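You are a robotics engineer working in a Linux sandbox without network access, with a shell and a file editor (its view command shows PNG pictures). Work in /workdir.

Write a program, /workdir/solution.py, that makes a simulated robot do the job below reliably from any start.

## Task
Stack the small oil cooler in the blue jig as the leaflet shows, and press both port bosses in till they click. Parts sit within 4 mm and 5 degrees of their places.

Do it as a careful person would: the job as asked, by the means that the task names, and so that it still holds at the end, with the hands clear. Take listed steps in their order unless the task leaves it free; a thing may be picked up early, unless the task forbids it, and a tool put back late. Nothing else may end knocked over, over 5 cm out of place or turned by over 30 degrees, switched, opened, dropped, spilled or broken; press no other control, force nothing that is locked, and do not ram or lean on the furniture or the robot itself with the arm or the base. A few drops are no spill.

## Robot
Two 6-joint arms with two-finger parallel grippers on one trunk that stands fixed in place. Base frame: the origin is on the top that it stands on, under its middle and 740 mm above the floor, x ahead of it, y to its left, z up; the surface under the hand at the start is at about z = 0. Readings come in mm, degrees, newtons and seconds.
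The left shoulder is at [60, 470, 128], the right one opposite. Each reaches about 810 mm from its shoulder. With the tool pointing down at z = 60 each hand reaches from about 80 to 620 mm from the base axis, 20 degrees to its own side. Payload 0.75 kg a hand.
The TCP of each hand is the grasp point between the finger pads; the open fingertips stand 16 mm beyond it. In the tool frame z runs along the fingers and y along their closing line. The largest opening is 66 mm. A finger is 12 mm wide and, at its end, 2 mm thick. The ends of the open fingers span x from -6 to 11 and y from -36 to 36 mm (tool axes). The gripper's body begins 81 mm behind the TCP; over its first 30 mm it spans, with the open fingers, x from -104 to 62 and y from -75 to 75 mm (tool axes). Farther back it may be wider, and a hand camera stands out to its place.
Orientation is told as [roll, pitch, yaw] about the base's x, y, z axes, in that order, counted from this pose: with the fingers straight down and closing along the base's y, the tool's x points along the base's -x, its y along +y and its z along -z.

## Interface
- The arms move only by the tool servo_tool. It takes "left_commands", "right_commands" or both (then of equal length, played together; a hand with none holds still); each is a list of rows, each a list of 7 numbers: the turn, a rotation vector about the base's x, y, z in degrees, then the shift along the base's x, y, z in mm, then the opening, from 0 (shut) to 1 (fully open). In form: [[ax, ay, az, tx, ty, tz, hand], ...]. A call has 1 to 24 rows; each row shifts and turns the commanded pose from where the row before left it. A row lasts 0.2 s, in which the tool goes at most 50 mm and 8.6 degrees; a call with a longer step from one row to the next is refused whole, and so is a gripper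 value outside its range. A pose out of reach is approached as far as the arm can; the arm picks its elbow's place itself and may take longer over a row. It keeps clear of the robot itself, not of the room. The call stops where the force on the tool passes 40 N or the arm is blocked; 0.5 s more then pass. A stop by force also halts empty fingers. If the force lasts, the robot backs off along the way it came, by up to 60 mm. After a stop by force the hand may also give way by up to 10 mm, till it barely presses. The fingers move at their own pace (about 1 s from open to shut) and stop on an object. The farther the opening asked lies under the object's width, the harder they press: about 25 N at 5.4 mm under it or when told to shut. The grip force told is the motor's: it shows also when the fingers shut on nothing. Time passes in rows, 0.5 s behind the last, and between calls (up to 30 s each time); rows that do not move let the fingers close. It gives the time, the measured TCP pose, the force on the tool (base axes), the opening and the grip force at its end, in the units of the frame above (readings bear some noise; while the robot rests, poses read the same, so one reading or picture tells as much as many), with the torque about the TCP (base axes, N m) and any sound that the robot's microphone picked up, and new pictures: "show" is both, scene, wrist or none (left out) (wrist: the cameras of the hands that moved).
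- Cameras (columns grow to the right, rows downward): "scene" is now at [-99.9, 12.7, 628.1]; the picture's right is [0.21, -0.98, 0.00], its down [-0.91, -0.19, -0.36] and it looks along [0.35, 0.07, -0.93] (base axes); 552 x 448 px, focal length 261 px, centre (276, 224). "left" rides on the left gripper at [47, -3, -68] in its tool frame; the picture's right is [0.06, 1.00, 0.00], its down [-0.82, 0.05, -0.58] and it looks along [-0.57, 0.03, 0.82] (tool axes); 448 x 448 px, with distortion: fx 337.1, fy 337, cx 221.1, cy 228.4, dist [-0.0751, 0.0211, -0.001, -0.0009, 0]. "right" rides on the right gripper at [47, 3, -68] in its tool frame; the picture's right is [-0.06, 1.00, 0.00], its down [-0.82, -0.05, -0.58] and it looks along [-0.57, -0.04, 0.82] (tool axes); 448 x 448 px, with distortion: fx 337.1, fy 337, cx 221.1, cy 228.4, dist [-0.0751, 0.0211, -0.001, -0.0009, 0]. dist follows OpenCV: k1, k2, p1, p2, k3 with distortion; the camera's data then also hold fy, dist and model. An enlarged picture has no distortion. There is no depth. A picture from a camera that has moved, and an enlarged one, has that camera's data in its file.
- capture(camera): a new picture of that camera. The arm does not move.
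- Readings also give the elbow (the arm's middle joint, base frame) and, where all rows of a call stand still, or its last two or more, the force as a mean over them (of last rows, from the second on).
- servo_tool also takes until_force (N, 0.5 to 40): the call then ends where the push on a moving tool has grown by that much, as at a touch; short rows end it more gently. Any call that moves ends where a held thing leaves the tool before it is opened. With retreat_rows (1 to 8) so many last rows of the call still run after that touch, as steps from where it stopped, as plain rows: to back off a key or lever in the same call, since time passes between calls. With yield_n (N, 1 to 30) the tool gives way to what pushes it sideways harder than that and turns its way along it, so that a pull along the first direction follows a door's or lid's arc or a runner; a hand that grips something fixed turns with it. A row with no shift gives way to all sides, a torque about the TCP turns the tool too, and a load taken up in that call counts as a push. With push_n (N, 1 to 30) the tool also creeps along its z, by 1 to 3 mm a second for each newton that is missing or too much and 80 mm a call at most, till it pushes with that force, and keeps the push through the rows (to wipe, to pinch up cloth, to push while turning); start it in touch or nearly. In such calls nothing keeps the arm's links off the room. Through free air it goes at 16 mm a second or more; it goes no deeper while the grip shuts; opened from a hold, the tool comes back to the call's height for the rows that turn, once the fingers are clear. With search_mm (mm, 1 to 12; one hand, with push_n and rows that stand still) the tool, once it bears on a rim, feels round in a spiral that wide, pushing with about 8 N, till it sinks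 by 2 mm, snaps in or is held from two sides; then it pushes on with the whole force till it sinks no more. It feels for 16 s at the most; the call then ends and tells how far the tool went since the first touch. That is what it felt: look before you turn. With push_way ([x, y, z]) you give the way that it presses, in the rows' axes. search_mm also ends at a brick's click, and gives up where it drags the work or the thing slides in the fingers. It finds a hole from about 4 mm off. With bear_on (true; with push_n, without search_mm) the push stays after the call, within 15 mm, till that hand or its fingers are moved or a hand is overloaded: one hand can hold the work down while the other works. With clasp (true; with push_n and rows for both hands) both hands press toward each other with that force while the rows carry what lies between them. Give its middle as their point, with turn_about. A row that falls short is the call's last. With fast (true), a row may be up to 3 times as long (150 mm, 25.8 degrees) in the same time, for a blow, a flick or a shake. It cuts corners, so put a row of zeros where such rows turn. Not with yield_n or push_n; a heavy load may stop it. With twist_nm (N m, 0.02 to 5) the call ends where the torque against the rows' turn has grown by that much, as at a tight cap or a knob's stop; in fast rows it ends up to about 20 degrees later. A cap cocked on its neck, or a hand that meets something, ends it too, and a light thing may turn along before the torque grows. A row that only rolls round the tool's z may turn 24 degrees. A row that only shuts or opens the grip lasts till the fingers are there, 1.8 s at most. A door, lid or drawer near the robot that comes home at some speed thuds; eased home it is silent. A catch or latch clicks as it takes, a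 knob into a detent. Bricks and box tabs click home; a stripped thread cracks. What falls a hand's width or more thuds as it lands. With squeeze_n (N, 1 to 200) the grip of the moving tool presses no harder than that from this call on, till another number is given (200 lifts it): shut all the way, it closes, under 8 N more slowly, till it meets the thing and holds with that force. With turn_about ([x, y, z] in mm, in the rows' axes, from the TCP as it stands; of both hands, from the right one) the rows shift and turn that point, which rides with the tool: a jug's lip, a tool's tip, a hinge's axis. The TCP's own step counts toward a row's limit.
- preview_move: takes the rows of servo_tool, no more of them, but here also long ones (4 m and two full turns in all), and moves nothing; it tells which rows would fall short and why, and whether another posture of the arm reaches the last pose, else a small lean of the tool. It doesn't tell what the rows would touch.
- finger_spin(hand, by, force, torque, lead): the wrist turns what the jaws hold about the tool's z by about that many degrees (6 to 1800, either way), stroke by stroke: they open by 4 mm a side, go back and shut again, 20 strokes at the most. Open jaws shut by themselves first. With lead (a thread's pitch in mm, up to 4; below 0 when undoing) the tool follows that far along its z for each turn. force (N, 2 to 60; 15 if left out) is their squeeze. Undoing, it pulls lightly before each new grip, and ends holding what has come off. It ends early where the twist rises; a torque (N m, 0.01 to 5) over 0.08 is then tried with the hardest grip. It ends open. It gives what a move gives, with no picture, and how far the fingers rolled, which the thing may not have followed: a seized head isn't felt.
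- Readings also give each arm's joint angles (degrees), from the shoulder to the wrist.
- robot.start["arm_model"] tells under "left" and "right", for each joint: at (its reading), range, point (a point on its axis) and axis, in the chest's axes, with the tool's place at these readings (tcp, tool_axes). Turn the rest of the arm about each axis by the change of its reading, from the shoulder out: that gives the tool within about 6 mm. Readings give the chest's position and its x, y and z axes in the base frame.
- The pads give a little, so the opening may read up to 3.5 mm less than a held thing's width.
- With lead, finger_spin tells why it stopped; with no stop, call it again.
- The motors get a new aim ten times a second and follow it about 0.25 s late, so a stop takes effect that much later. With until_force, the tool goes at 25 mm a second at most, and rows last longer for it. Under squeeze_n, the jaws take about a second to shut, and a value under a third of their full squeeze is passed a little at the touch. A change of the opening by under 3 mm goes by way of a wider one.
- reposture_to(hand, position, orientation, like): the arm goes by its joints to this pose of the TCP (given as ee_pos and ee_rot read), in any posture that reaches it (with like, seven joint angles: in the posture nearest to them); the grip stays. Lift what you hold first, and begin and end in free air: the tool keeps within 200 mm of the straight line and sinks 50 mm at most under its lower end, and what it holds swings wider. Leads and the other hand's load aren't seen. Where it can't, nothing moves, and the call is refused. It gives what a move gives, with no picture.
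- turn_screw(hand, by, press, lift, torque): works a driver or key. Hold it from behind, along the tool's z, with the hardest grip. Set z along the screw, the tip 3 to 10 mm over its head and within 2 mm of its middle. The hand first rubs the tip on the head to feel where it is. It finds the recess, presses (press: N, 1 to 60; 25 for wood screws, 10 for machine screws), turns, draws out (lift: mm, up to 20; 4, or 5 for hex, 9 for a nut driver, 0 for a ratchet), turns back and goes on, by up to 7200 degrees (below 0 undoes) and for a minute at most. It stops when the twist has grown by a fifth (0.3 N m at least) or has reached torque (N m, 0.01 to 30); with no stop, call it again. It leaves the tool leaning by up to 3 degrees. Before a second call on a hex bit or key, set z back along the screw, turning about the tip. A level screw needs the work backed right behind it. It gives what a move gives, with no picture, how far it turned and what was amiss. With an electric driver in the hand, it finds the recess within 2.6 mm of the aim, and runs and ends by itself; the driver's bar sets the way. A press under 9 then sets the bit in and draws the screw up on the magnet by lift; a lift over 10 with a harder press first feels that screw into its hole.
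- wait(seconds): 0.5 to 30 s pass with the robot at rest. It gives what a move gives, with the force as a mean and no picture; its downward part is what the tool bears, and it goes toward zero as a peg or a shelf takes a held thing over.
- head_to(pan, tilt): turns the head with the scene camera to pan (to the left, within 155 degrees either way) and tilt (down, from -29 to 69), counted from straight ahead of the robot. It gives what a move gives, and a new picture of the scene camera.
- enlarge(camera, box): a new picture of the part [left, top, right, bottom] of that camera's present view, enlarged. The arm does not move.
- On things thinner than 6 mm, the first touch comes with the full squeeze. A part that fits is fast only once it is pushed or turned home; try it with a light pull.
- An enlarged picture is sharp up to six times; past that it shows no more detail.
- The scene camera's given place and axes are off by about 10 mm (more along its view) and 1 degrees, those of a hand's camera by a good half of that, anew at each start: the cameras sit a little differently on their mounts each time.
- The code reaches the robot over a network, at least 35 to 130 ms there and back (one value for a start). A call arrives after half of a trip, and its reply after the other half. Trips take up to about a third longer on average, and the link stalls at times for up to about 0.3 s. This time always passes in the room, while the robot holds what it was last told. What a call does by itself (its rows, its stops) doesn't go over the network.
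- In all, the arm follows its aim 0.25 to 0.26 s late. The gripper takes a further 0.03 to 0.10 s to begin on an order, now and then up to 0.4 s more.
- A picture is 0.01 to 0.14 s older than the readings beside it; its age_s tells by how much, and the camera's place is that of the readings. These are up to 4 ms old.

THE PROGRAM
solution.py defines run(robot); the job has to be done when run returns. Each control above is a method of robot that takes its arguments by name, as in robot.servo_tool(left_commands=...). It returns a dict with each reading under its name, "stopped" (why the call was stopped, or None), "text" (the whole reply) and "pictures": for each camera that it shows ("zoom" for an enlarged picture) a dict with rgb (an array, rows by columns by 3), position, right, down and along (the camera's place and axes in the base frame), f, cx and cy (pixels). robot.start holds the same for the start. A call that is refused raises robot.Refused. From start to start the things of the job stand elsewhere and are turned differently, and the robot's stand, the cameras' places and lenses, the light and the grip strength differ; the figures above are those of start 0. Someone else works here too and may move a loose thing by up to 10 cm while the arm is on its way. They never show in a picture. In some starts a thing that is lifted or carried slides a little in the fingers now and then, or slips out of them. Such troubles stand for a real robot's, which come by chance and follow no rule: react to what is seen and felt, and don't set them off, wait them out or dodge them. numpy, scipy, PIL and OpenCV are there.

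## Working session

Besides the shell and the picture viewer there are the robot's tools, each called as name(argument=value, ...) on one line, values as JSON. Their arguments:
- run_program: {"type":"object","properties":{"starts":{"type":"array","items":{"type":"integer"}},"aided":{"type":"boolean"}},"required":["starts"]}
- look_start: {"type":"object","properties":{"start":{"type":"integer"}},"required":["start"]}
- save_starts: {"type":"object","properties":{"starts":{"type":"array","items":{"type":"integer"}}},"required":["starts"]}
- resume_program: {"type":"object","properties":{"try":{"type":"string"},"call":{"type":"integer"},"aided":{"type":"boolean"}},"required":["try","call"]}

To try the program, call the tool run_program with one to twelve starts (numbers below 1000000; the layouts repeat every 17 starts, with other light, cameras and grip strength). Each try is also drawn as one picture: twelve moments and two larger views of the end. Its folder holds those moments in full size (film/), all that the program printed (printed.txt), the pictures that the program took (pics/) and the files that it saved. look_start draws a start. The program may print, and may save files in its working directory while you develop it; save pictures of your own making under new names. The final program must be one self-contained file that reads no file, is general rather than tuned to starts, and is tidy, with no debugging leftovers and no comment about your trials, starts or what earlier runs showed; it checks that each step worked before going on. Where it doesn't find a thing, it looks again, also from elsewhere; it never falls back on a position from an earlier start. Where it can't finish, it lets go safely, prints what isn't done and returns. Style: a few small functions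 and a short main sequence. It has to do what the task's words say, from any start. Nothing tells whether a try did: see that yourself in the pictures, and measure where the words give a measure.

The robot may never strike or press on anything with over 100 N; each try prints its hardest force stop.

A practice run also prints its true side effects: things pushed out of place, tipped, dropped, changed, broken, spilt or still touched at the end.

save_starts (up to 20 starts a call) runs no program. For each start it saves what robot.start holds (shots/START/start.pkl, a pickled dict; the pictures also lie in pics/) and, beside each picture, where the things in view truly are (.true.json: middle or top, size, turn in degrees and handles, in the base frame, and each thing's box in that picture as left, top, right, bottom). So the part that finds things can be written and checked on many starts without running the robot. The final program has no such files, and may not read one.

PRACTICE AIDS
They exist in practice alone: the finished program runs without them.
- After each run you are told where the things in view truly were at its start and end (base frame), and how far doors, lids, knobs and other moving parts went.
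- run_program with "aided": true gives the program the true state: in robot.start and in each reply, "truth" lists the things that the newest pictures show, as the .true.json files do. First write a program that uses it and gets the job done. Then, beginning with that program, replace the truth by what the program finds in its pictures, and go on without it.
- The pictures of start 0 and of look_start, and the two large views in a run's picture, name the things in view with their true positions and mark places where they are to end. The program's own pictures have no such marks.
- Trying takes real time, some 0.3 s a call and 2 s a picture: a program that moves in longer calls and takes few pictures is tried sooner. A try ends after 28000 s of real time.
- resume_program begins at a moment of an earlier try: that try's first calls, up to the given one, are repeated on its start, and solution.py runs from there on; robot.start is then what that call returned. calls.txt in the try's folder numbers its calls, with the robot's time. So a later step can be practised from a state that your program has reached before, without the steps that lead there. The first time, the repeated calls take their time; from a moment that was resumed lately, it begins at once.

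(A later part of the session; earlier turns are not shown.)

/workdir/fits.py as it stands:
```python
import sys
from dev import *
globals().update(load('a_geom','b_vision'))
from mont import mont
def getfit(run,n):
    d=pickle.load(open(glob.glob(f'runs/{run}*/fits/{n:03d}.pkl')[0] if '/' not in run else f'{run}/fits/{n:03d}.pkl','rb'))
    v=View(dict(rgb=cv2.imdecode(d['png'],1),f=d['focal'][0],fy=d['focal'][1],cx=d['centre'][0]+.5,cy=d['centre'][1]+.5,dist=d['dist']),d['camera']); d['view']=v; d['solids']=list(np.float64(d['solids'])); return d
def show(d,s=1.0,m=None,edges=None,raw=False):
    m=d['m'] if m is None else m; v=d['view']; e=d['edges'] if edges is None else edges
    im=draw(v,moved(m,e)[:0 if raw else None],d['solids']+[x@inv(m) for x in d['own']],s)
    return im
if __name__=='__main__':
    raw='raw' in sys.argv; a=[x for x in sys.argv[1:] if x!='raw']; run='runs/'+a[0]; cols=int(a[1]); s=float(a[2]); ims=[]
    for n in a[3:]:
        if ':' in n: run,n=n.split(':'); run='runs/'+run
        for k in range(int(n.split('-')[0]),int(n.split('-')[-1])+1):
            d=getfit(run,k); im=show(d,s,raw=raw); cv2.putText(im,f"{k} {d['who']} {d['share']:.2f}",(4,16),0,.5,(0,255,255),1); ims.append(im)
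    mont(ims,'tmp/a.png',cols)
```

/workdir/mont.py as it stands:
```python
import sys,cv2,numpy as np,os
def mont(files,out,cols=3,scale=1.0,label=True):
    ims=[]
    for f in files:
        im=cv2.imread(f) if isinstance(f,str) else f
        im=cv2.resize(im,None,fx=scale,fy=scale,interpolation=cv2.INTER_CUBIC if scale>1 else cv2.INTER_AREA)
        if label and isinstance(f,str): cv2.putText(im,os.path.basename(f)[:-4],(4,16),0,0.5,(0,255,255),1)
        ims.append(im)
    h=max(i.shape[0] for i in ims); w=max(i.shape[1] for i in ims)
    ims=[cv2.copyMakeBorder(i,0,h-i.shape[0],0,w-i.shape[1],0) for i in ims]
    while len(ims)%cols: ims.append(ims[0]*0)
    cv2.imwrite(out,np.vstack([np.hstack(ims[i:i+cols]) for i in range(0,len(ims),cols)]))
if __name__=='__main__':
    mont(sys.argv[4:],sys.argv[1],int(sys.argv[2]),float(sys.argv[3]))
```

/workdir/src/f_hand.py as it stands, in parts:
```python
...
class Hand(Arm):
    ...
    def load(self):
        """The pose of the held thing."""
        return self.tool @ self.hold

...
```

run_program(starts=[15,14])

```text
start 15: the program ran to its end; ended at 209 s after 166 calls; force stops 0; side effects: stack tube1 is still touched; picture: runs/016_start15/film.png
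truly, at the start (base frame, mm): lower tank middle [93.0, 170.0, 15.0], turned -146.0 degrees; flat tube middle [301.0, 382.0, 64.0], turned -86.0 degrees; flat tube middle [303.0, 352.0, 64.0], turned -86.0 degrees; flat tube middle [305.0, 322.0, 64.0], turned -86.0 degrees; flat tube middle [307.0, 292.0, 64.0], turned -86.0 degrees; flat tube middle [309.0, 262.0, 64.0], turned -86.0 degrees; flat tube middle [311.0, 232.0, 64.0], turned -86.0 degrees; side plate middle [299.0, 409.0, 64.0], turned -86.0 degrees; side plate middle [313.0, 200.0, 64.0], turned -86.0 degrees; fin strip middle [267.0, -176.0, 46.0], turned -77.0 degrees; fin strip middle [274.0, -206.0, 46.0], turned -77.0 degrees; fin strip middle [280.0, -235.0, 46.0], turned -77.0 degrees; fin strip middle [287.0, -264.0, 46.0], turned -77.0 degrees; fin strip middle [293.0, -293.0, 46.0], turned -77.0 degrees; fin strip middle [300.0, -323.0, 46.0], turned -77.0 degrees; fin strip middle [306.0, -352.0, 46.0], turned -77.0 degrees
truly, at the end (base frame, mm): lower tank middle [170.0, 1.0, 25.0], turned -90.0 degrees; flat tube middle [170.0, -47.0, 76.0], turned -90.0 degrees; flat tube middle [171.0, -26.0, 98.0], turned -106.0 degrees; flat tube middle [305.0, 322.0, 64.0], turned -86.0 degrees; flat tube middle [307.0, 292.0, 64.0], turned -86.0 degrees; flat tube middle [309.0, 262.0, 64.0], turned -86.0 degrees; flat tube middle [311.0, 232.0, 64.0], turned -86.0 degrees; side plate middle [299.0, 409.0, 64.0], turned -86.0 degrees; fin strip middle [267.0, -176.0, 46.0], turned -77.0 degrees; fin strip middle [274.0, -206.0, 46.0], turned -77.0 degrees; fin strip middle [280.0, -235.0, 46.0], turned -77.0 degrees; fin strip middle [287.0, -264.0, 46.0], turned -77.0 degrees; fin strip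 middle [293.0, -293.0, 46.0], turned -77.0 degrees; fin strip middle [300.0, -323.0, 46.0], turned -77.0 degrees; fin strip middle [306.0, -352.0, 46.0], turned -77.0 degrees; header plate middle [160.0, -251.0, 7.0], turned 82.0 degrees
py", line 1099, in fit_in
    place(bench, hand, seat @ pose(rz=turn), entry, height, drop)
    ~~~~~^^^^^^^^^^^^^^^^^^^^^^^^^^^^^^^^^^^^^^^^^^^^^^^^^^^^^^^^
  File "solution.py", line 1073, in place
    raise Trouble(f"the {thing.name} does not go in")
<run_path>.Trouble: the tube 5 does not go in

start 14: the program ran to its end; ended at 368 s after 258 calls; force stops 0; side effects: none; picture: runs/016_start14/film.png
truly, at the start (base frame, mm): lower tank middle [119.0, 310.0, 15.0], turned 74.0 degrees; flat tube middle [306.0, 195.0, 64.0], turned -91.0 degrees; flat tube middle [305.0, 165.0, 64.0], turned -91.0 degrees; flat tube middle [304.0, 135.0, 64.0], turned -91.0 degrees; flat tube middle [304.0, 105.0, 64.0], turned -91.0 degrees; flat tube middle [303.0, 75.0, 64.0], turned -91.0 degrees; flat tube middle [302.0, 45.0, 64.0], turned -91.0 degrees; side plate middle [307.0, 223.0, 64.0], turned -91.0 degrees; side plate middle [301.0, 13.0, 64.0], turned -91.0 degrees; fin strip middle [245.0, -290.0, 46.0], turned -90.0 degrees; fin strip middle [245.0, -320.0, 46.0], turned -90.0 degrees; fin strip middle [245.0, -350.0, 46.0], turned -90.0 degrees; fin strip middle [245.0, -380.0, 46.0], turned -90.0 degrees; fin strip middle [245.0, -410.0, 46.0], turned -90.0 degrees; fin strip middle [245.0, -440.0, 46.0], turned -90.0 degrees; fin strip middle [245.0, -470.0, 46.0], turned -90.0 degrees
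truly, at the end (base frame, mm): lower tank middle [170.0, -101.0, 25.0], turned -90.0 degrees; flat tube middle [170.0, -148.0, 76.0], turned -90.0 degrees; flat tube middle [169.0, -129.0, 76.0], turned -90.0 degrees; flat tube middle [170.0, -110.0, 76.0], turned -90.0 degrees; flat tube middle [169.0, -91.0, 76.0], turned -90.0 degrees; flat tube middle [170.0, -72.0, 76.0], turned -90.0 degrees; flat tube middle [169.0, -53.0, 76.0], turned -90.0 degrees; side plate middle [307.0, 223.0, 64.0], turned -91.0 degrees; side plate middle [301.0, 13.0, 64.0], turned -91.0 degrees; fin strip middle [245.0, -290.0, 46.0], turned -90.0 degrees; fin strip middle [245.0, -320.0, 46.0], turned -90.0 degrees; fin strip middle [245.0, -350.0, 46.0], turned -90.0 degrees; fin strip middle [245.0, -380.0, 46.0], turned -90.0 degrees; fin strip middle [245.0, -410.0, 46.0], turned -90.0 degrees; fin strip middle [245.0, -440.0, 46.0], turned -90.0 degrees; fin strip middle [245.0, -470.0, 46.0], turned -90.0 degrees
(bench, hands, thing, raised(seat, drop))
                                ~~~~~~^^^^^^^^^^^^^^^^^^^^^^^^^^^^^^^^^^^^^^^^^
  File "solution.py", line 920, in choose
    raise Trouble(f"no hand can take the {thing.name} to its place")
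<run_path>.Trouble: no hand can take the side plate 2 to its place
```

```bash
cd /workdir; cut -c1-170 runs/016_start15/log.txt | sed -n 12,110p
```

```text
10 []
10 checkpoint 0
11 == lower tank left 0.0 [ 0.  0. 17.] 0 46.0
16   fit002 go_and_see 0.84 [  0.3 -17.1   0.1  -2.1  -1.5   1.4] 
20   fit003 go_and_see 0.93 [-0.3  1.2  0.4  0.7  0.8  0. ] 
24   fit004 fit_group 0.85 [-2.9  0.2 -0.9  0.4 -0.2  0.8] [0.3 0.2 0.6 0.9 0.5 0.3]
27 gripped t 50.1 gap 53.4 F [0.2, -3.5, 3.9] fix [ 10.7 -13.2   0.5] [-1.6  1.7 -1.8] 
28 lifted t 53.1 gap 53.4 F [0.6, -0.3, -4.8] fix [ 10.7 -13.2   0.5] [-1.6  1.7 -1.8] 
29   fit005 see_held 0.61 [-0.6 -1.2 -0.2 -0.1 -0.2  0.2] [0.3 0.2 0.5 0.8 0.4 0.3]
33   fit006 see_held 0.59 [-0.1 -0.   0.   0.1 -0.  -0.1] [0.3 0.2 0.4 0.5 0.4 0.3]
33   fit007 fit_group 0.93 [-1.  -0.8  0.7  0.6 -0.1  0.4] [1.1 1.  0.7 1.  0.6 0.4]
34   fit008 measure 0.66 [ 0.3 -0.5  0.8  0.7  0.1  0.1] [0.4 0.4 0.8 0.6 0.6 0.3]
34 first t 60.2 gap 53.4 F [-2.1, 7.4, -3.4] err [ 1.3 -0.3  0.1  0.1  0.1 -0.3] fix [  3.1 -12.8   0.2] [-2.8  1.2 -1.9] 
42   fit009 see_held 0.59 [ 0.   0.  -0.1  0.1 -0.1 -0. ] [0.3 0.2 0.4 0.5 0.4 0.3]
42   fit010 fit_group 0.87 [0.5 0.2 0.9 0.2 0.  0. ] [0.7 0.4 0.5 0.4 0.3 0.3]
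43   fit011 measure 0.59 [ 0.2 -0.1  0.5  0.1 -0.   0.1] [0.3 0.4 0.7 0.6 0.5 0.3]
43 hover t 70.6 gap 53.4 F [-1.8, 6.6, -4.0] err [ 0.1  1.1  1.2  0.  -0.3  0.4] fix [  3.3 -12.3  -0.2] [-2.6  1.2 -1.9] 
47   fit012 see_held 0.58 [-0.  -0.   0.1 -0.   0.   0. ] [0.3 0.2 0.5 0.5 0.4 0.3]
47   fit013 fit_group 0.94 [ 0.3 -0.3  0.2  0.2 -0.   0.1] [0.7 0.4 0.5 0.4 0.3 0.3]
48   fit014 measure 0.58 [ 0.3 -0.1  0.5 -0.  -0.   0. ] [0.4 0.4 0.7 0.6 0.5 0.3]
48 hover t 74.8 gap 53.4 F [-1.4, 6.7, -3.6] err [-0.3 -0.4  1.5 -0.4  0.2 -0. ] fix [  4.2 -12.3   0. ] [-2.5  1.3 -2. ] 
49 lowered t 77.2 gap 53.4 F [0.3, 1.9, 2.7] err [-0.2  0.5  3.8  0.1  0.  -0.2] fix [  4.2 -12.3   0. ] [-2.5  1.3 -2. ] 
50 lowered t 79.1 gap 53.4 F [-1.2, 5.5, 14.2] err [-0.5  0.5 10.2  0.  -0.3 -0.1] fix [  4.2 -12.3   0. ] [-2.5  1.3 -2. ] 
55   fit015 check 0.61 [-0.6  0.6  0.5  0.4 -0.1 -0. ] 
55 lower tank placed 0.61 [-0.6  0.6  0.5  0.4 -0.1 -0. ]
55 checkpoint 1
56 == tube 6 left -10.0 [ 0.  0. 76.] 180 60.0
60   fit016 go_and_see 0.73 [-0.1 -1.1  1.  -0.5  0.3 -0.1] 
64   fit017 fit_group 0.72 [ 1.7  1.  -1.6  0.  -0.8  0.3] [0.6 0.3 0.8 0.2 0.3 0.2]
68 gripped t 103.1 gap 34.4 F [1.8, 0.4, 2.4] fix [  8.6 -19.3   1.1] [-3.2  2.  -1.9] 
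69 lifted t 106.0 gap 34.4 F [-1.2, 0.1, -4.2] fix [  8.6 -19.3   1.1] [-3.2  2.  -1.9] 
70   fit018 see_held 0.69 [ 0.8 -0.2  0.6 -0.   1.  -0. ] [1.  0.3 0.8 0.4 0.7 0.9]
75   fit019 see_held 0.8 [-0.3  0.   0.1 -0.  -0.1  0. ] [0.7 0.2 0.5 0.3 0.5 0.5]
75   fit020 fit_group 0.58 [ 0.4 -0.2  0.9  0.4  0.1  0.1] [0.6 0.7 1.3 0.8 1.  0.7]
76   fit021 measure 0.84 [-0.1  0.3  0.3 -0.2 -0.  -0. ] [0.7 0.8 1.3 0.9 1.1 0.8]
76 first t 114.0 gap 34.4 F [0.7, -6.7, 1.5] err [ 1.3  0.2 -4.2 -0.6 -0.5 -0.2] fix [  7.4 -11.   -0.7] [-1.9  1.2 -2.2] 
79   fit022 see_held 0.83 [ 0.1  0.  -0.   0.1 -0.1  0. ] [0.7 0.2 0.5 0.3 0.5 0.5]
79   fit023 fit_group 0.58 [-0.4  0.2  0.2 -0.1 -0.  -0.1] [0.4 0.4 0.8 0.4 0.4 0.4]
80   fit024 measure 0.0 [ 0.4  0.1 -0.   0.  -0.1  0.1] [0.7 0.7 1.  0.5 0.6 0.6]
80 hover t 117.4 gap 34.4 F [0.2, -4.5, -0.4] err [ 0.9  0.4  0.5  0.2 -0.4 -0.2] fix [  6.4 -11.5  -0.8] [-2.   1.2 -2.1] 
81 lowered t 119.3 gap 34.4 F [-1.3, 4.5, -3.3] err [ 0.4  0.   0.1 -0.1 -0.3  0. ] fix [  6.4 -11.5  -0.8] [-2.   1.2 -2.1] 
82 lowered t 121.2 gap 34.4 F [0.8, 0.9, 6.8] err [ 2.9  0.2  4.8  0.  -0.8  0.1] fix [  6.4 -11.5  -0.8] [-2.   1.2 -2.1] 
87   fit025 check 0.94 [ 0.3  1.6 -0.  -0.   0.   0. ] 
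87 tube 6 placed 0.94 [ 0.3  1.6 -0.  -0.   0.   0. ]
87 checkpoint 2
88 == tube 5 left -10.0 [ 0.  0. 76.] 180 152.0
92   fit026 fit_group 0.82 [-0.6  0.3  0.5  0.   0.2 -0. ] [0.8 0.3 1.1 0.2 0.4 0.2]
96 gripped t 141.8 gap 34.6 F [-1.2, -0.2, 0.1] fix [  8.7 -18.2   0.5] [-3.   2.  -1.9] 
97 lifted t 144.8 gap 34.6 F [-0.5, -0.9, -2.2] fix [  8.7 -18.2   0.5] [-3.   2.  -1.9] 
98   fit027 see_held 0.66 [ 1.1  0.4  0.4 -0.2  0.6  0. ] [1.  0.3 0.8 0.4 0.7 0.9]
102   fit028 see_held 0.47 [-0.5 -0.6 -0.4 -0.4  1.2 -0.2] [0.7 0.3 0.6 0.4 0.5 0.5]
102   fit029 fit_group 0.64 [ 0.6 -0.   0.  -0.   0.   0.1] [0.6 0.8 1.3 0.8 1.  0.6]
103   fit030 measure 0.61 [-0.7  1.2  1.2 -0.5  0.1 -0.2] [0.8 0.9 1.3 0.9 1.1 0.8]
103 first t 152.1 gap 33.8 F [-0.9, 4.3, -2.1] err [-4.8 -0.8 -1.  -0.7  1.2 -1. ] fix [ 10.2 -10.6   0.4] [-1.5  1.4 -2.5] 
106   fit031 see_held 0.42 [-0.1 -0.1  0.2 -0.1 -0.2 -0.1] [0.7 0.3 0.6 0.3 0.6 0.5]
106   fit032 fit_group 0.64 [-0.6  1.   1.2 -0.3  0.1 -0.2] [0.5 0.4 0.8 0.4 0.4 0.3]
107   fit033 measure 0.0 [ 0.6  0.7  0.4  0.1 -0.2  0. ] [0.9 0.7 1.  0.5 0.7 0.6]
107 hover t 155.5 gap 33.8 F [0.3, -1.0, -0.9] err [ 1.  -0.6 -0.5  0.1 -0.3 -0.1] fix [  7.5 -10.9  -0.8] [-1.9  1.3 -2.3] 
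108 lowered t 157.4 gap 34.0 F [0.7, -4.0, 11.9] err [ 4.1 -1.5  8.5 -0.1 -1.3  0.3] fix [  7.5 -10.9  -0.8] [-1.9  1.3 -2.3] 
112   fit034 see_held 0.38 [ 0.8  0.3 -0.8  1.   1.8 -0.1] [0.7 0.3 0.6 0.3 0.6 0.5]
112   fit035 fit_group 0.62 [-0.5  0.6  0.  -0.1 -0.1  0. ] [0.5 0.4 0.8 0.4 0.4 0.3]
113   fit036 measure 0.0 [-0.   0.4  0.3  0.  -0.  -0. ] [0.9 0.8 1.  0.5 0.7 0.6]
113 hover t 161.5 gap 34.0 F [-0.1, 2.1, -1.0] err [-1.1  1.  -1.   1.3  1.7 -0.3] fix [  6.3 -11.8  -0.9] [-2.   1.3 -2.2] 
116   fit037 see_held 0.48 [ 0.2 -0.1 -0.1 -0.1  1.4 -0.3] [0.7 0.3 0.5 0.3 0.5 0.5]
116   fit038 fit_group 0.64 [ 0.2 -0.2  0.3 -0.1  0.  -0. ] [0.5 0.4 0.8 0.4 0.4 0.3]
117   fit039 measure 0.4 [-1.5  0.3  0.7 -0.   0.1 -0.2] [0.7 0.8 1.  0.5 0.7 0.6]
117 hover t 164.4 gap 34.0 F [1.7, -6.7, 0.0] err [-2.9 -0.2 -0.7  0.   1.7 -0.3] fix [  6.7 -10.6  -0.3] [-2.   1.4 -2.4] 
123   fit040 see_held 0.44 [ 0.2  0.   0.5 -0.   0.2 -0.1] [0.7 0.3 0.5 0.3 0.6 0.5]
123   fit041 fit_group 0.63 [-1.4  0.5  0.4  0.   0.1 -0.2] [0.5 0.4 0.8 0.4 0.4 0.3]
124   fit042 measure 0.72 [-0.2  0.8  0.6  0.  -0.1 -0.1] [0.7 0.7 1.  0.5 0.7 0.6]
124 hover t 171.5 gap 34.0 F [0.0, 0.8, -1.8] err [ 1.1 -0.3  1.2 -0.   0.2 -0. ] fix [  7.  -11.3  -0.2] [-2.   1.3 -2.3] 
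131   fit043 see_held 0.44 [ 0.1  0.   0.5  0.2 -0.  -0. ] [0.7 0.3 0.5 0.3 0.6 0.5]
131   fit044 fit_group 0.63 [-0.3  1.   0.6  0.   0.  -0.1] [0.5 0.4 0.8 0.4 0.4 0.3]
132   fit045 measure 0.57 [ 0.6 -0.1 -0.2  0.  -0.1  0.1] [0.7 0.7 1.  0.5 0.7 0.6]
132 hover t 179.4 gap 34.0 F [-0.4, 0.2, 0.0] err [ 1.1 -1.7  0.1  0.1 -0.2  0.2] fix [  5.9 -11.3  -1.2] [-2.   1.1 -2.2] 
133 lowered t 181.3 gap 33.9 F [0.9, -5.9, 10.4] err [ 6.8 -1.9  8.7  0.  -1.5  0.1] fix [  5.9 -11.3  -1.2] [-2.   1.1 -2.2] 
136   fit046 see_held 0.46 [-0.3  0.2  0.1  0.4  1.1 -0.1] [0.7 0.3 0.5 0.3 0.6 0.5]
136   fit047 fit_group 0.6 [ 0.4 -0.1  0.4 -0.1 -0.1  0.1] [0.5 0.4 0.8 0.4 0.4 0.3]
137   fit048 measure 0.39 [-0.2 -0.1  0.  -0.   0.  -0. ] [0.8 0.8 1.  0.5 0.7 0.6]
137 hover t 184.4 gap 33.7 F [0.2, -0.1, -1.8] err [-2.5  1.1 -0.1  0.5  1.2 -0.1] fix [  5.7 -11.4  -1.4] [-2.1  1.3 -2.3] 
141   fit049 see_held 0.4 [ 0.3 -0.2 -0.1 -0.2  0.3 -0.2] [0.7 0.3 0.6 0.3 0.6 0.5]
141   fit050 fit_group 0.62 [-0.1 -0.1 -0.3 -0.  -0.  -0. ] [0.5 0.4 0.8 0.4 0.4 0.3]
142   fit051 measure 0.4 [ 0.5 -0.2 -0.2  0.  -0.2  0.1] [0.8 0.8 1.  0.5 0.8 0.6]
142 hover t 188.4 gap 33.5 F [0.1, -3.4, -0.8] err [ 1.1 -0.4  0.5  0.1  0.2 -0.1] fix [  5.5 -11.   -1.5] [-2.1  1.1 -2.3] 
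144   fit052 see_held 0.38 [ 0.1 -0.1  0.3 -0.   0.2 -0. ] [0.8 0.3 0.5 0.3 0.7 0.5]
144   fit053 fit_group 0.61 [ 0.4 -0.  -0.1  0.  -0.1  0. ] [0.5 0.4 0.8 0.4 0.4 0.3]
145   fit054 measure 0.4 [ 1.5 -0.2 -0.4  0.  -0.5  0.2] [0.8 0.8 1.  0.5 0.8 0.6]
145 hover t 189.9 gap 33.5 F [1.7, -3.3, -1.4] err [ 1.   0.3 -0.1  0.1  0.2  0.1] fix [  5.1 -10.4  -2.2] [-2.   0.7 -2.2] 
146 lowered t 192.3 gap 33.5 F [1.3, -5.4, 8.2] err [ 4.9  0.2  8.1 -0.  -1.2 -0.1] fix [  5.1 -10.4  -2.2] [-2.   0.7 -2.2] 
154   fit055 see_held 0.42 [ 0.1  0.1 -0.4 -0.1  1.7 -0.1] [0.8 0.3 0.5 0.4 0.7 0.5]
154   fit056 fit_group 0.56 [ 1.4 -0.3 -0.2  0.  -0.3  0.2] [0.6 0.4 0.8 0.4 0.4 0.3]
155   fit057 measure 0.59 [ 1.8  0.3 -0.1  0.1 -0.7  0.1] [0.8 0.8 1.  0.6 0.8 0.6]
155 hover t 201.2 gap 33.5 F [0.4, -2.0, -0.2] err [-2.7  0.4  0.7 -0.1  1.5 -0.1] fix [ 5.4 -8.9 -2.5] [-2.   0.3 -2.3] 
157   fit058 see_held 0.42 [ 0.5  0.  -0.1 -0.   0.9 -0.1] [0.8 0.3 0.5 0.4 0.7 0.5]
157   fit059 fit_group 0.57 [ 1.8  0.4  0.1  0.1 -0.5  0.2] [0.5 0.4 0.8 0.4 0.4 0.3]
158   fit060 measure 0.52 [-0.1 -0.1  0.  -0.  -0.1 -0. ] [0.8 0.8 1.  0.5 0.8 0.6]
158 hover t 202.7 gap 33.5 F [1.8, -5.0, 0.1] err [-2.3 -0.7 -0.9 -0.1  1.2 -0.1] fix [ 5.6 -8.5 -2.1] [-1.9  0.6 -2.5] 
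160   fit061 see_held 0.45 [ 0.7 -0.2  0.6  0.2  1.1 -0.1] [0.8 0.3 0.5 0.3 0.7 0.5]
160   fit062 fit_group 0.59 [-0.1  0.1  0.   0.  -0.3  0. ] [0.5 0.5 0.8 0.4 0.4 0.3]
```

```bash
cd /workdir; python3 fits.py 016_start15 4 0.85 17-18 22-24 26-28 30-33
```

```text
(no output)
```

View /workdir/tmp/a.png

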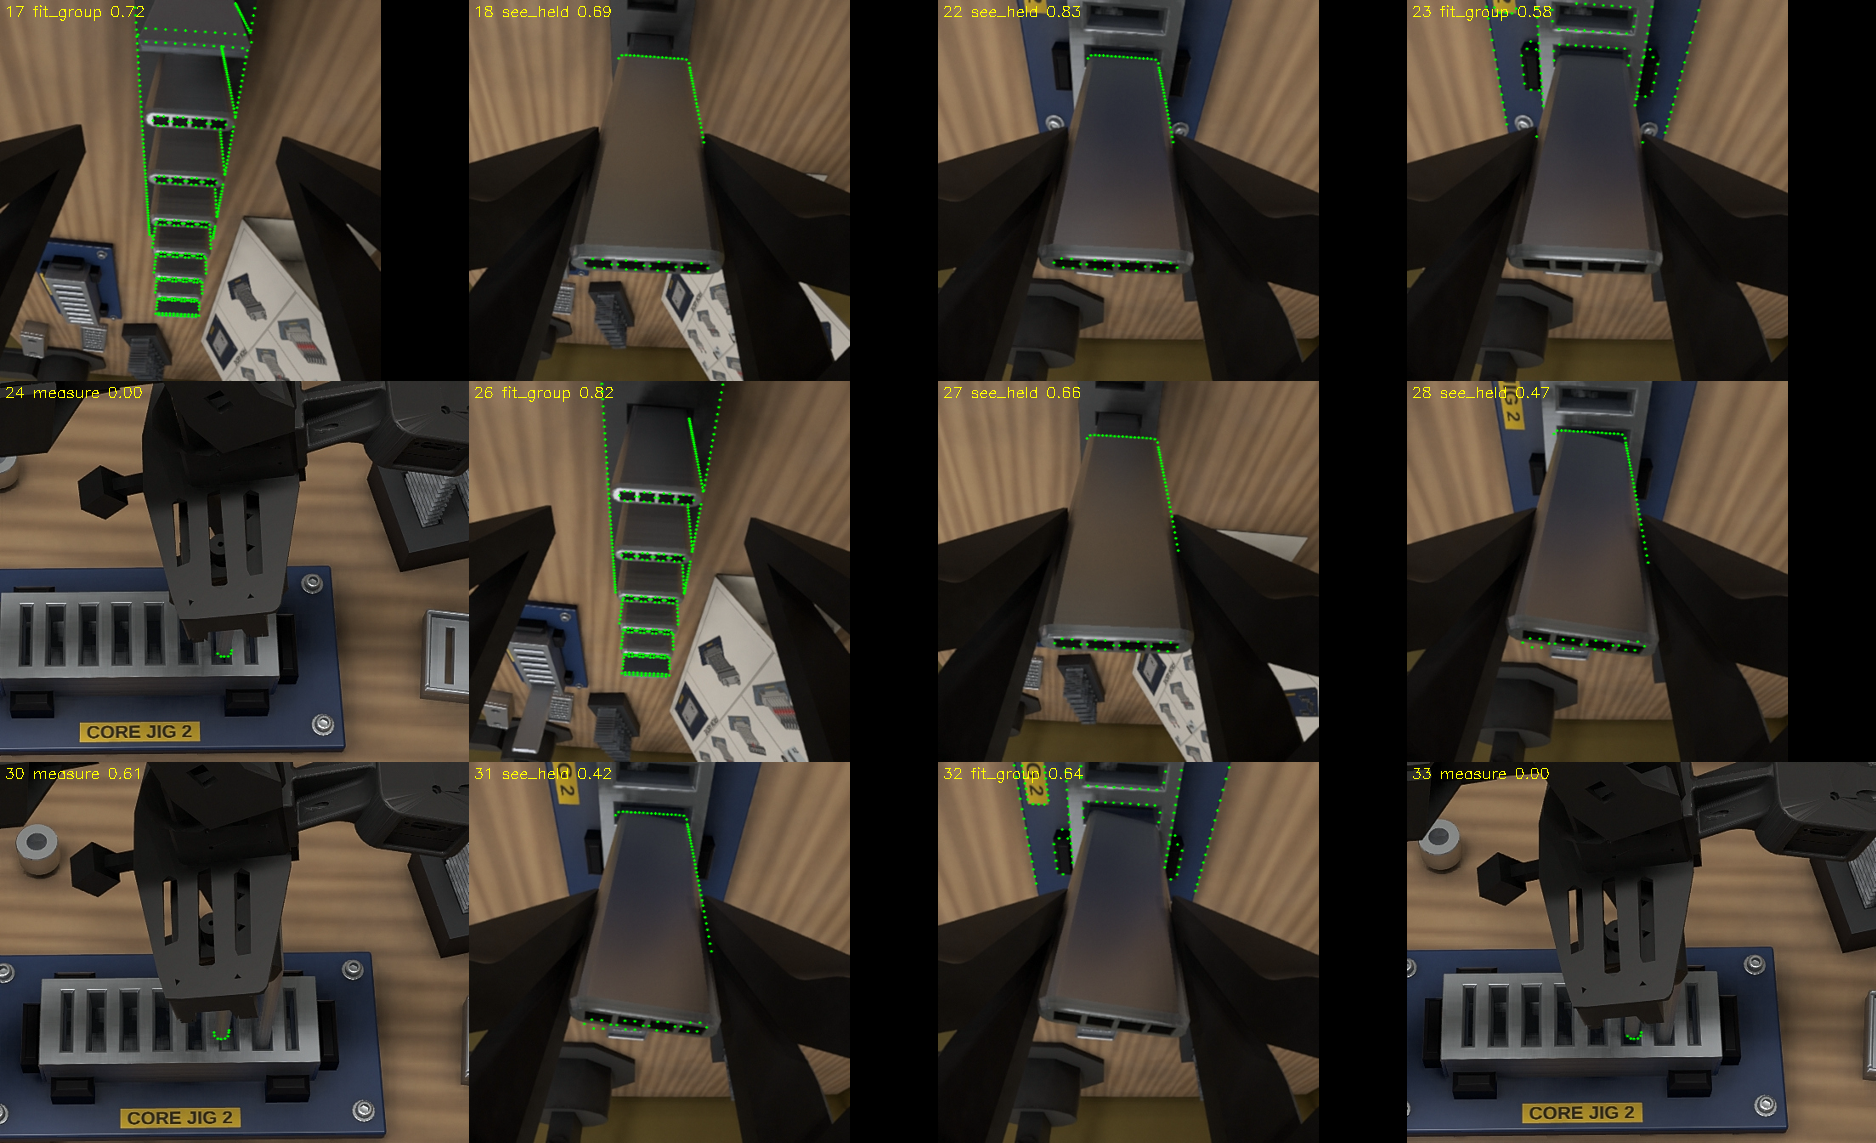

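```bash
cd /workdir; python3 - <<'EOF'
import pickle,numpy as np
np.set_printoptions(precision=1,suppress=True,linewidth=200)
L=pickle.load(open('/workdir/runs/016_start15/log.pkl','rb'))
for i in range(95,103):
    n,k,r=L[i]
    print(i,n,len(k.get('left_commands',[])),r.get('time'),r.get('left_ee_pos'),r.get('left_ee_rot'),r.get('left_finger_gap'),r.get('left_grip_force'),r.get('left_wrist_force'))
    if n=='servo_tool' and i>98: print(np.cumsum(np.array(k['left_commands'])[:,3:6],0).T)
EOF
ls runs/016_start15/film; grep -E "==|first|lowered|placed|!!" runs/016_start14/log.txt | cut -c1-150
```

```text
95 servo_tool 4 140.8 [303.2, 348.0, 95.2] [0.8, -13.2, -82.5] 53.4 0.0 [-1.2, -0.7, -0.5]
96 servo_tool 1 141.8 [303.3, 347.7, 95.4] [0.8, -13.4, -82.5] 34.6 33.1 [-1.2, -0.2, 0.1]
97 servo_tool 12 144.8 [302.6, 344.8, 237.2] [1.2, -14.2, -83.6] 34.6 32.5 [-0.5, -0.9, -2.2]
98 capture 0 None None None None None None
99 preview_move 15 None None None None None None
100 servo_tool 21 149.7 [156.5, -34.9, 233.5] [-2.0, -12.3, -88.0] 33.8 33.1 [-1.1, 1.8, -1.3]
[[   2.5    5.6    9.7   15.1   18.5   19.6   18.3   14.5    8.    -1.3  -13.5  -28.5  -46.4  -67.2  -90.7 -116.8 -135.2 -142.5 -145.5 -145.5 -145.5]
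 [  -1.9  -10.2  -23.3  -46.3  -70.7  -96.3 -122.9 -150.3 -178.1 -206.  -233.9 -261.3 -288.  -313.6 -337.9 -360.5 -374.1 -379.1 -381.1 -381.1 -379.8]
 [  -6.4   -4.    -0.6    4.4    8.6   11.9   14.4   16.1   17.    17.1   16.3   14.8   12.5    9.5    5.7    1.2   -2.1   -3.5   -4.    -4.     1.1]]
101 servo_tool 9 152.1 [161.3, -29.6, 139.5] [-1.5, -12.6, -87.5] 33.8 32.8 [-0.9, 4.3, -2.1]
[[   0.6    2.1    3.7    5.2    6.5    6.9    7.     7.     6.3]
 [   3.2    3.6    4.     4.4    3.5    3.9    4.1    4.1    3.7]
 [  11.2  -11.9  -35.   -58.   -93.1  -98.8 -101.1 -101.1  -94. ]]
102 capture 0 None None None None None None
00_0s.png
01_27s.png
02_39s.png
03_58s.png
04_69s.png
05_87s.png
06_101s.png
07_119s.png
08_137s.png
09_162s.png
10_179s.png
11_209s.png
11 == lower tank left -10.0 [-22.   0.  17.] 0 46.0
38 first t 67.0 gap 53.9 F [1.9, -5.6, -3.0] err [-2.4  5.1 -8.9 -1.2  0.2 -0.2] fix [11.9 -5.2  2.3] [ 0.7 -1.7 -1. ] 
43 lowered t 72.5 gap 53.9 F [-0.6, 2.8, -1.8] err [-0.6  0.   2.3 -0.1 -0.3 -0.2] fix [12.2 -5.3  2.2] [ 0.9 -1.7 -1.1] 
44 lowered t 74.1 gap 53.9 F [-0.8, 6.1, -2.1] err [-0.2 -0.3  4.  -0.1 -0.3 -0.2] fix [12.2 -5.3  2.2] [ 0.9 -1.7 -1.1] 
50 lower tank placed 0.59 [-0.2  0.4  0.2  0.3 -0.5 -0.3]
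51 == tube 6 left -30.0 [ 0.  0. 76.] 180 60.0
70 first t 112.8 gap 34.7 F [0.8, -6.2, 0.5] err [ 0.9  2.4 -1.1 -0.   0.2 -0.5] fix [15.5 -6.7  3.9] [ 1.3 -0.9 -1.5] 
81 lowered t 123.5 gap 34.7 F [-1.5, 3.6, -0.5] err [ 1.1 -0.4  6.  -0.  -0.6  0.1] fix [14.7 -6.1  2.6] [ 1.1 -1.2 -1.1] 
90 lowered t 134.3 gap 34.7 F [0.6, -0.9, 0.6] err [-0.1  0.4  0.9  0.2  0.  -0.3] fix [14.8 -6.   2.3] [ 1.2 -1.3 -1.1] 
91 lowered t 136.3 gap 34.7 F [2.2, -6.5, 7.9] err [ 2.3  0.1  5.1  0.1 -0.8 -0.1] fix [14.8 -6.   2.3] [ 1.2 -1.3 -1.1] 
96 tube 6 placed 0.95 [ 0.6  1.3 -0.  -0.   0.  -0.1]
97 == tube 5 left -40.0 [  0.   0. 106.] 180 152.0
113 first t 169.7 gap 34.7 F [0.3, -1.4, 1.0] err [-0.2 -4.8  0.5 -0.3 -1.4 -0.3] fix [14.1  0.8 -2.6] [ 1.9 -2.8 -1.5] 
121 lowered t 178.7 gap 34.7 F [-0.6, 1.1, -1.5] err [-1.1  0.7 -1.5  0.1  0.2  0. ] fix [13.6  0.9 -3.9] [ 1.7 -3.  -1.9] 
122 lowered t 180.7 gap 34.7 F [1.4, -2.3, 5.3] err [ 0.7  0.4  3.3  0.2 -0.3 -0.2] fix [13.6  0.9 -3.9] [ 1.7 -3.  -1.9] 
127 tube 5 placed 0.95 [-0.1  0.6 -0.  -0.   0.  -0.2]
128 == tube 4 left -30.0 [ 0.  0. 91.] 180 152.0
143 first t 212.0 gap 34.5 F [1.0, -4.1, 1.5] err [-2.2 -0.7 -2.1 -0.6  0.3 -0.4] fix [17.1  0.7 -2.3] [ 2.2 -2.7 -1.6] 
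152 lowered t 220.2 gap 34.5 F [-1.7, 4.0, -0.3] err [-1.1 -0.1  4.8  0.2 -0.2 -0.1] fix [16.3  1.7 -3. ] [ 2.1 -3.1 -1.9] 
159 lowered t 228.0 gap 34.5 F [1.7, -4.0, 1.4] err [ 0.9  0.9  1.2  0.4 -0.3 -0.3] fix [16.3  1.6 -3.1] [ 2.  -3.2 -1.9] 
160 lowered t 230.0 gap 34.5 F [-0.3, 1.0, 1.4] err [ 1.3  1.4  3.7  0.3 -0.8 -0.1] fix [16.3  1.6 -3.1] [ 2.  -3.2 -1.9] 
165 tube 4 placed 0.94 [ 0.   0.7 -0.  -0.   0.  -0.3]
166 == tube 3 left -30.0 [ 0.  0. 91.] 180 152.0
183 first t 263.0 gap 34.5 F [1.3, -3.1, 2.1] err [-5.1 -5.3  2.8 -0.3  0.5 -0.1] fix [14.   0.  -1.3] [ 1.6 -2.5 -1.1] 
193 lowered t 272.6 gap 34.5 F [1.0, -2.1, 2.4] err [ 1.6  1.   3.2  0.1 -0.5  0.1] fix [14.4  1.7 -2.6] [ 1.8 -3.2 -1.7] 
194 lowered t 274.8 gap 34.5 F [0.7, -1.2, 5.4] err [ 3.3  0.9  4.1  0.2 -0.9 -0.1] fix [14.4  1.7 -2.6] [ 1.8 -3.2 -1.7] 
199 tube 3 placed 0.94 [ 0.3  0.7 -0.  -0.1  0.  -0.1]
200 == tube 2 left -30.0 [ 0.  0. 76.] 180 152.0
217 first t 308.2 gap 34.5 F [1.2, -2.9, 1.8] err [-5.  -3.6  1.6  0.2  0.8 -0.9] fix [12.2 -2.2  0. ] [ 1.1 -1.9 -1.5] 
223 lowered t 314.9 gap 34.5 F [0.3, 0.9, -1.2] err [-1.  -0.5  0.2 -0.1 -0.  -0.1] fix [11.9 -2.2  0.2] [ 1.  -1.9 -1.5] 
224 lowered t 316.9 gap 34.5 F [-1.8, 3.7, 0.8] err [ 0.9  0.   5.1 -0.  -0.4 -0.2] fix [11.9 -2.2  0.2] [ 1.  -1.9 -1.5] 
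229 tube 2 placed 0.94 [ 0.2  1.1 -0.  -0.   0.  -0.1]
230 == tube 1 left -20.0 [ 0.  0. 76.] 180 152.0
246 first t 349.6 gap 34.3 F [-0.5, 3.8, -0.9] err [-3.3 -1.1  1.3 -0.7  0.3  0.4] fix [14.9 -3.6  0.9] [ 1.4 -1.4 -0.8] 
252 lowered t 356.5 gap 34.3 F [0.6, 1.5, 0.5] err [-0.1  0.4  1.4  0.  -0.1  0. ] fix [15.1 -4.7  1.1] [ 1.4 -1.3 -1.1] 
253 lowered t 358.4 gap 34.3 F [1.5, -5.1, 9.9] err [ 1.1  0.5  4.3  0.1 -0.5 -0.3] fix [15.1 -4.7  1.1] [ 1.4 -1.3 -1.1] 
258 tube 1 placed 0.94 [ 0.3  0.7 -0.  -0.1  0.  -0.1]
```

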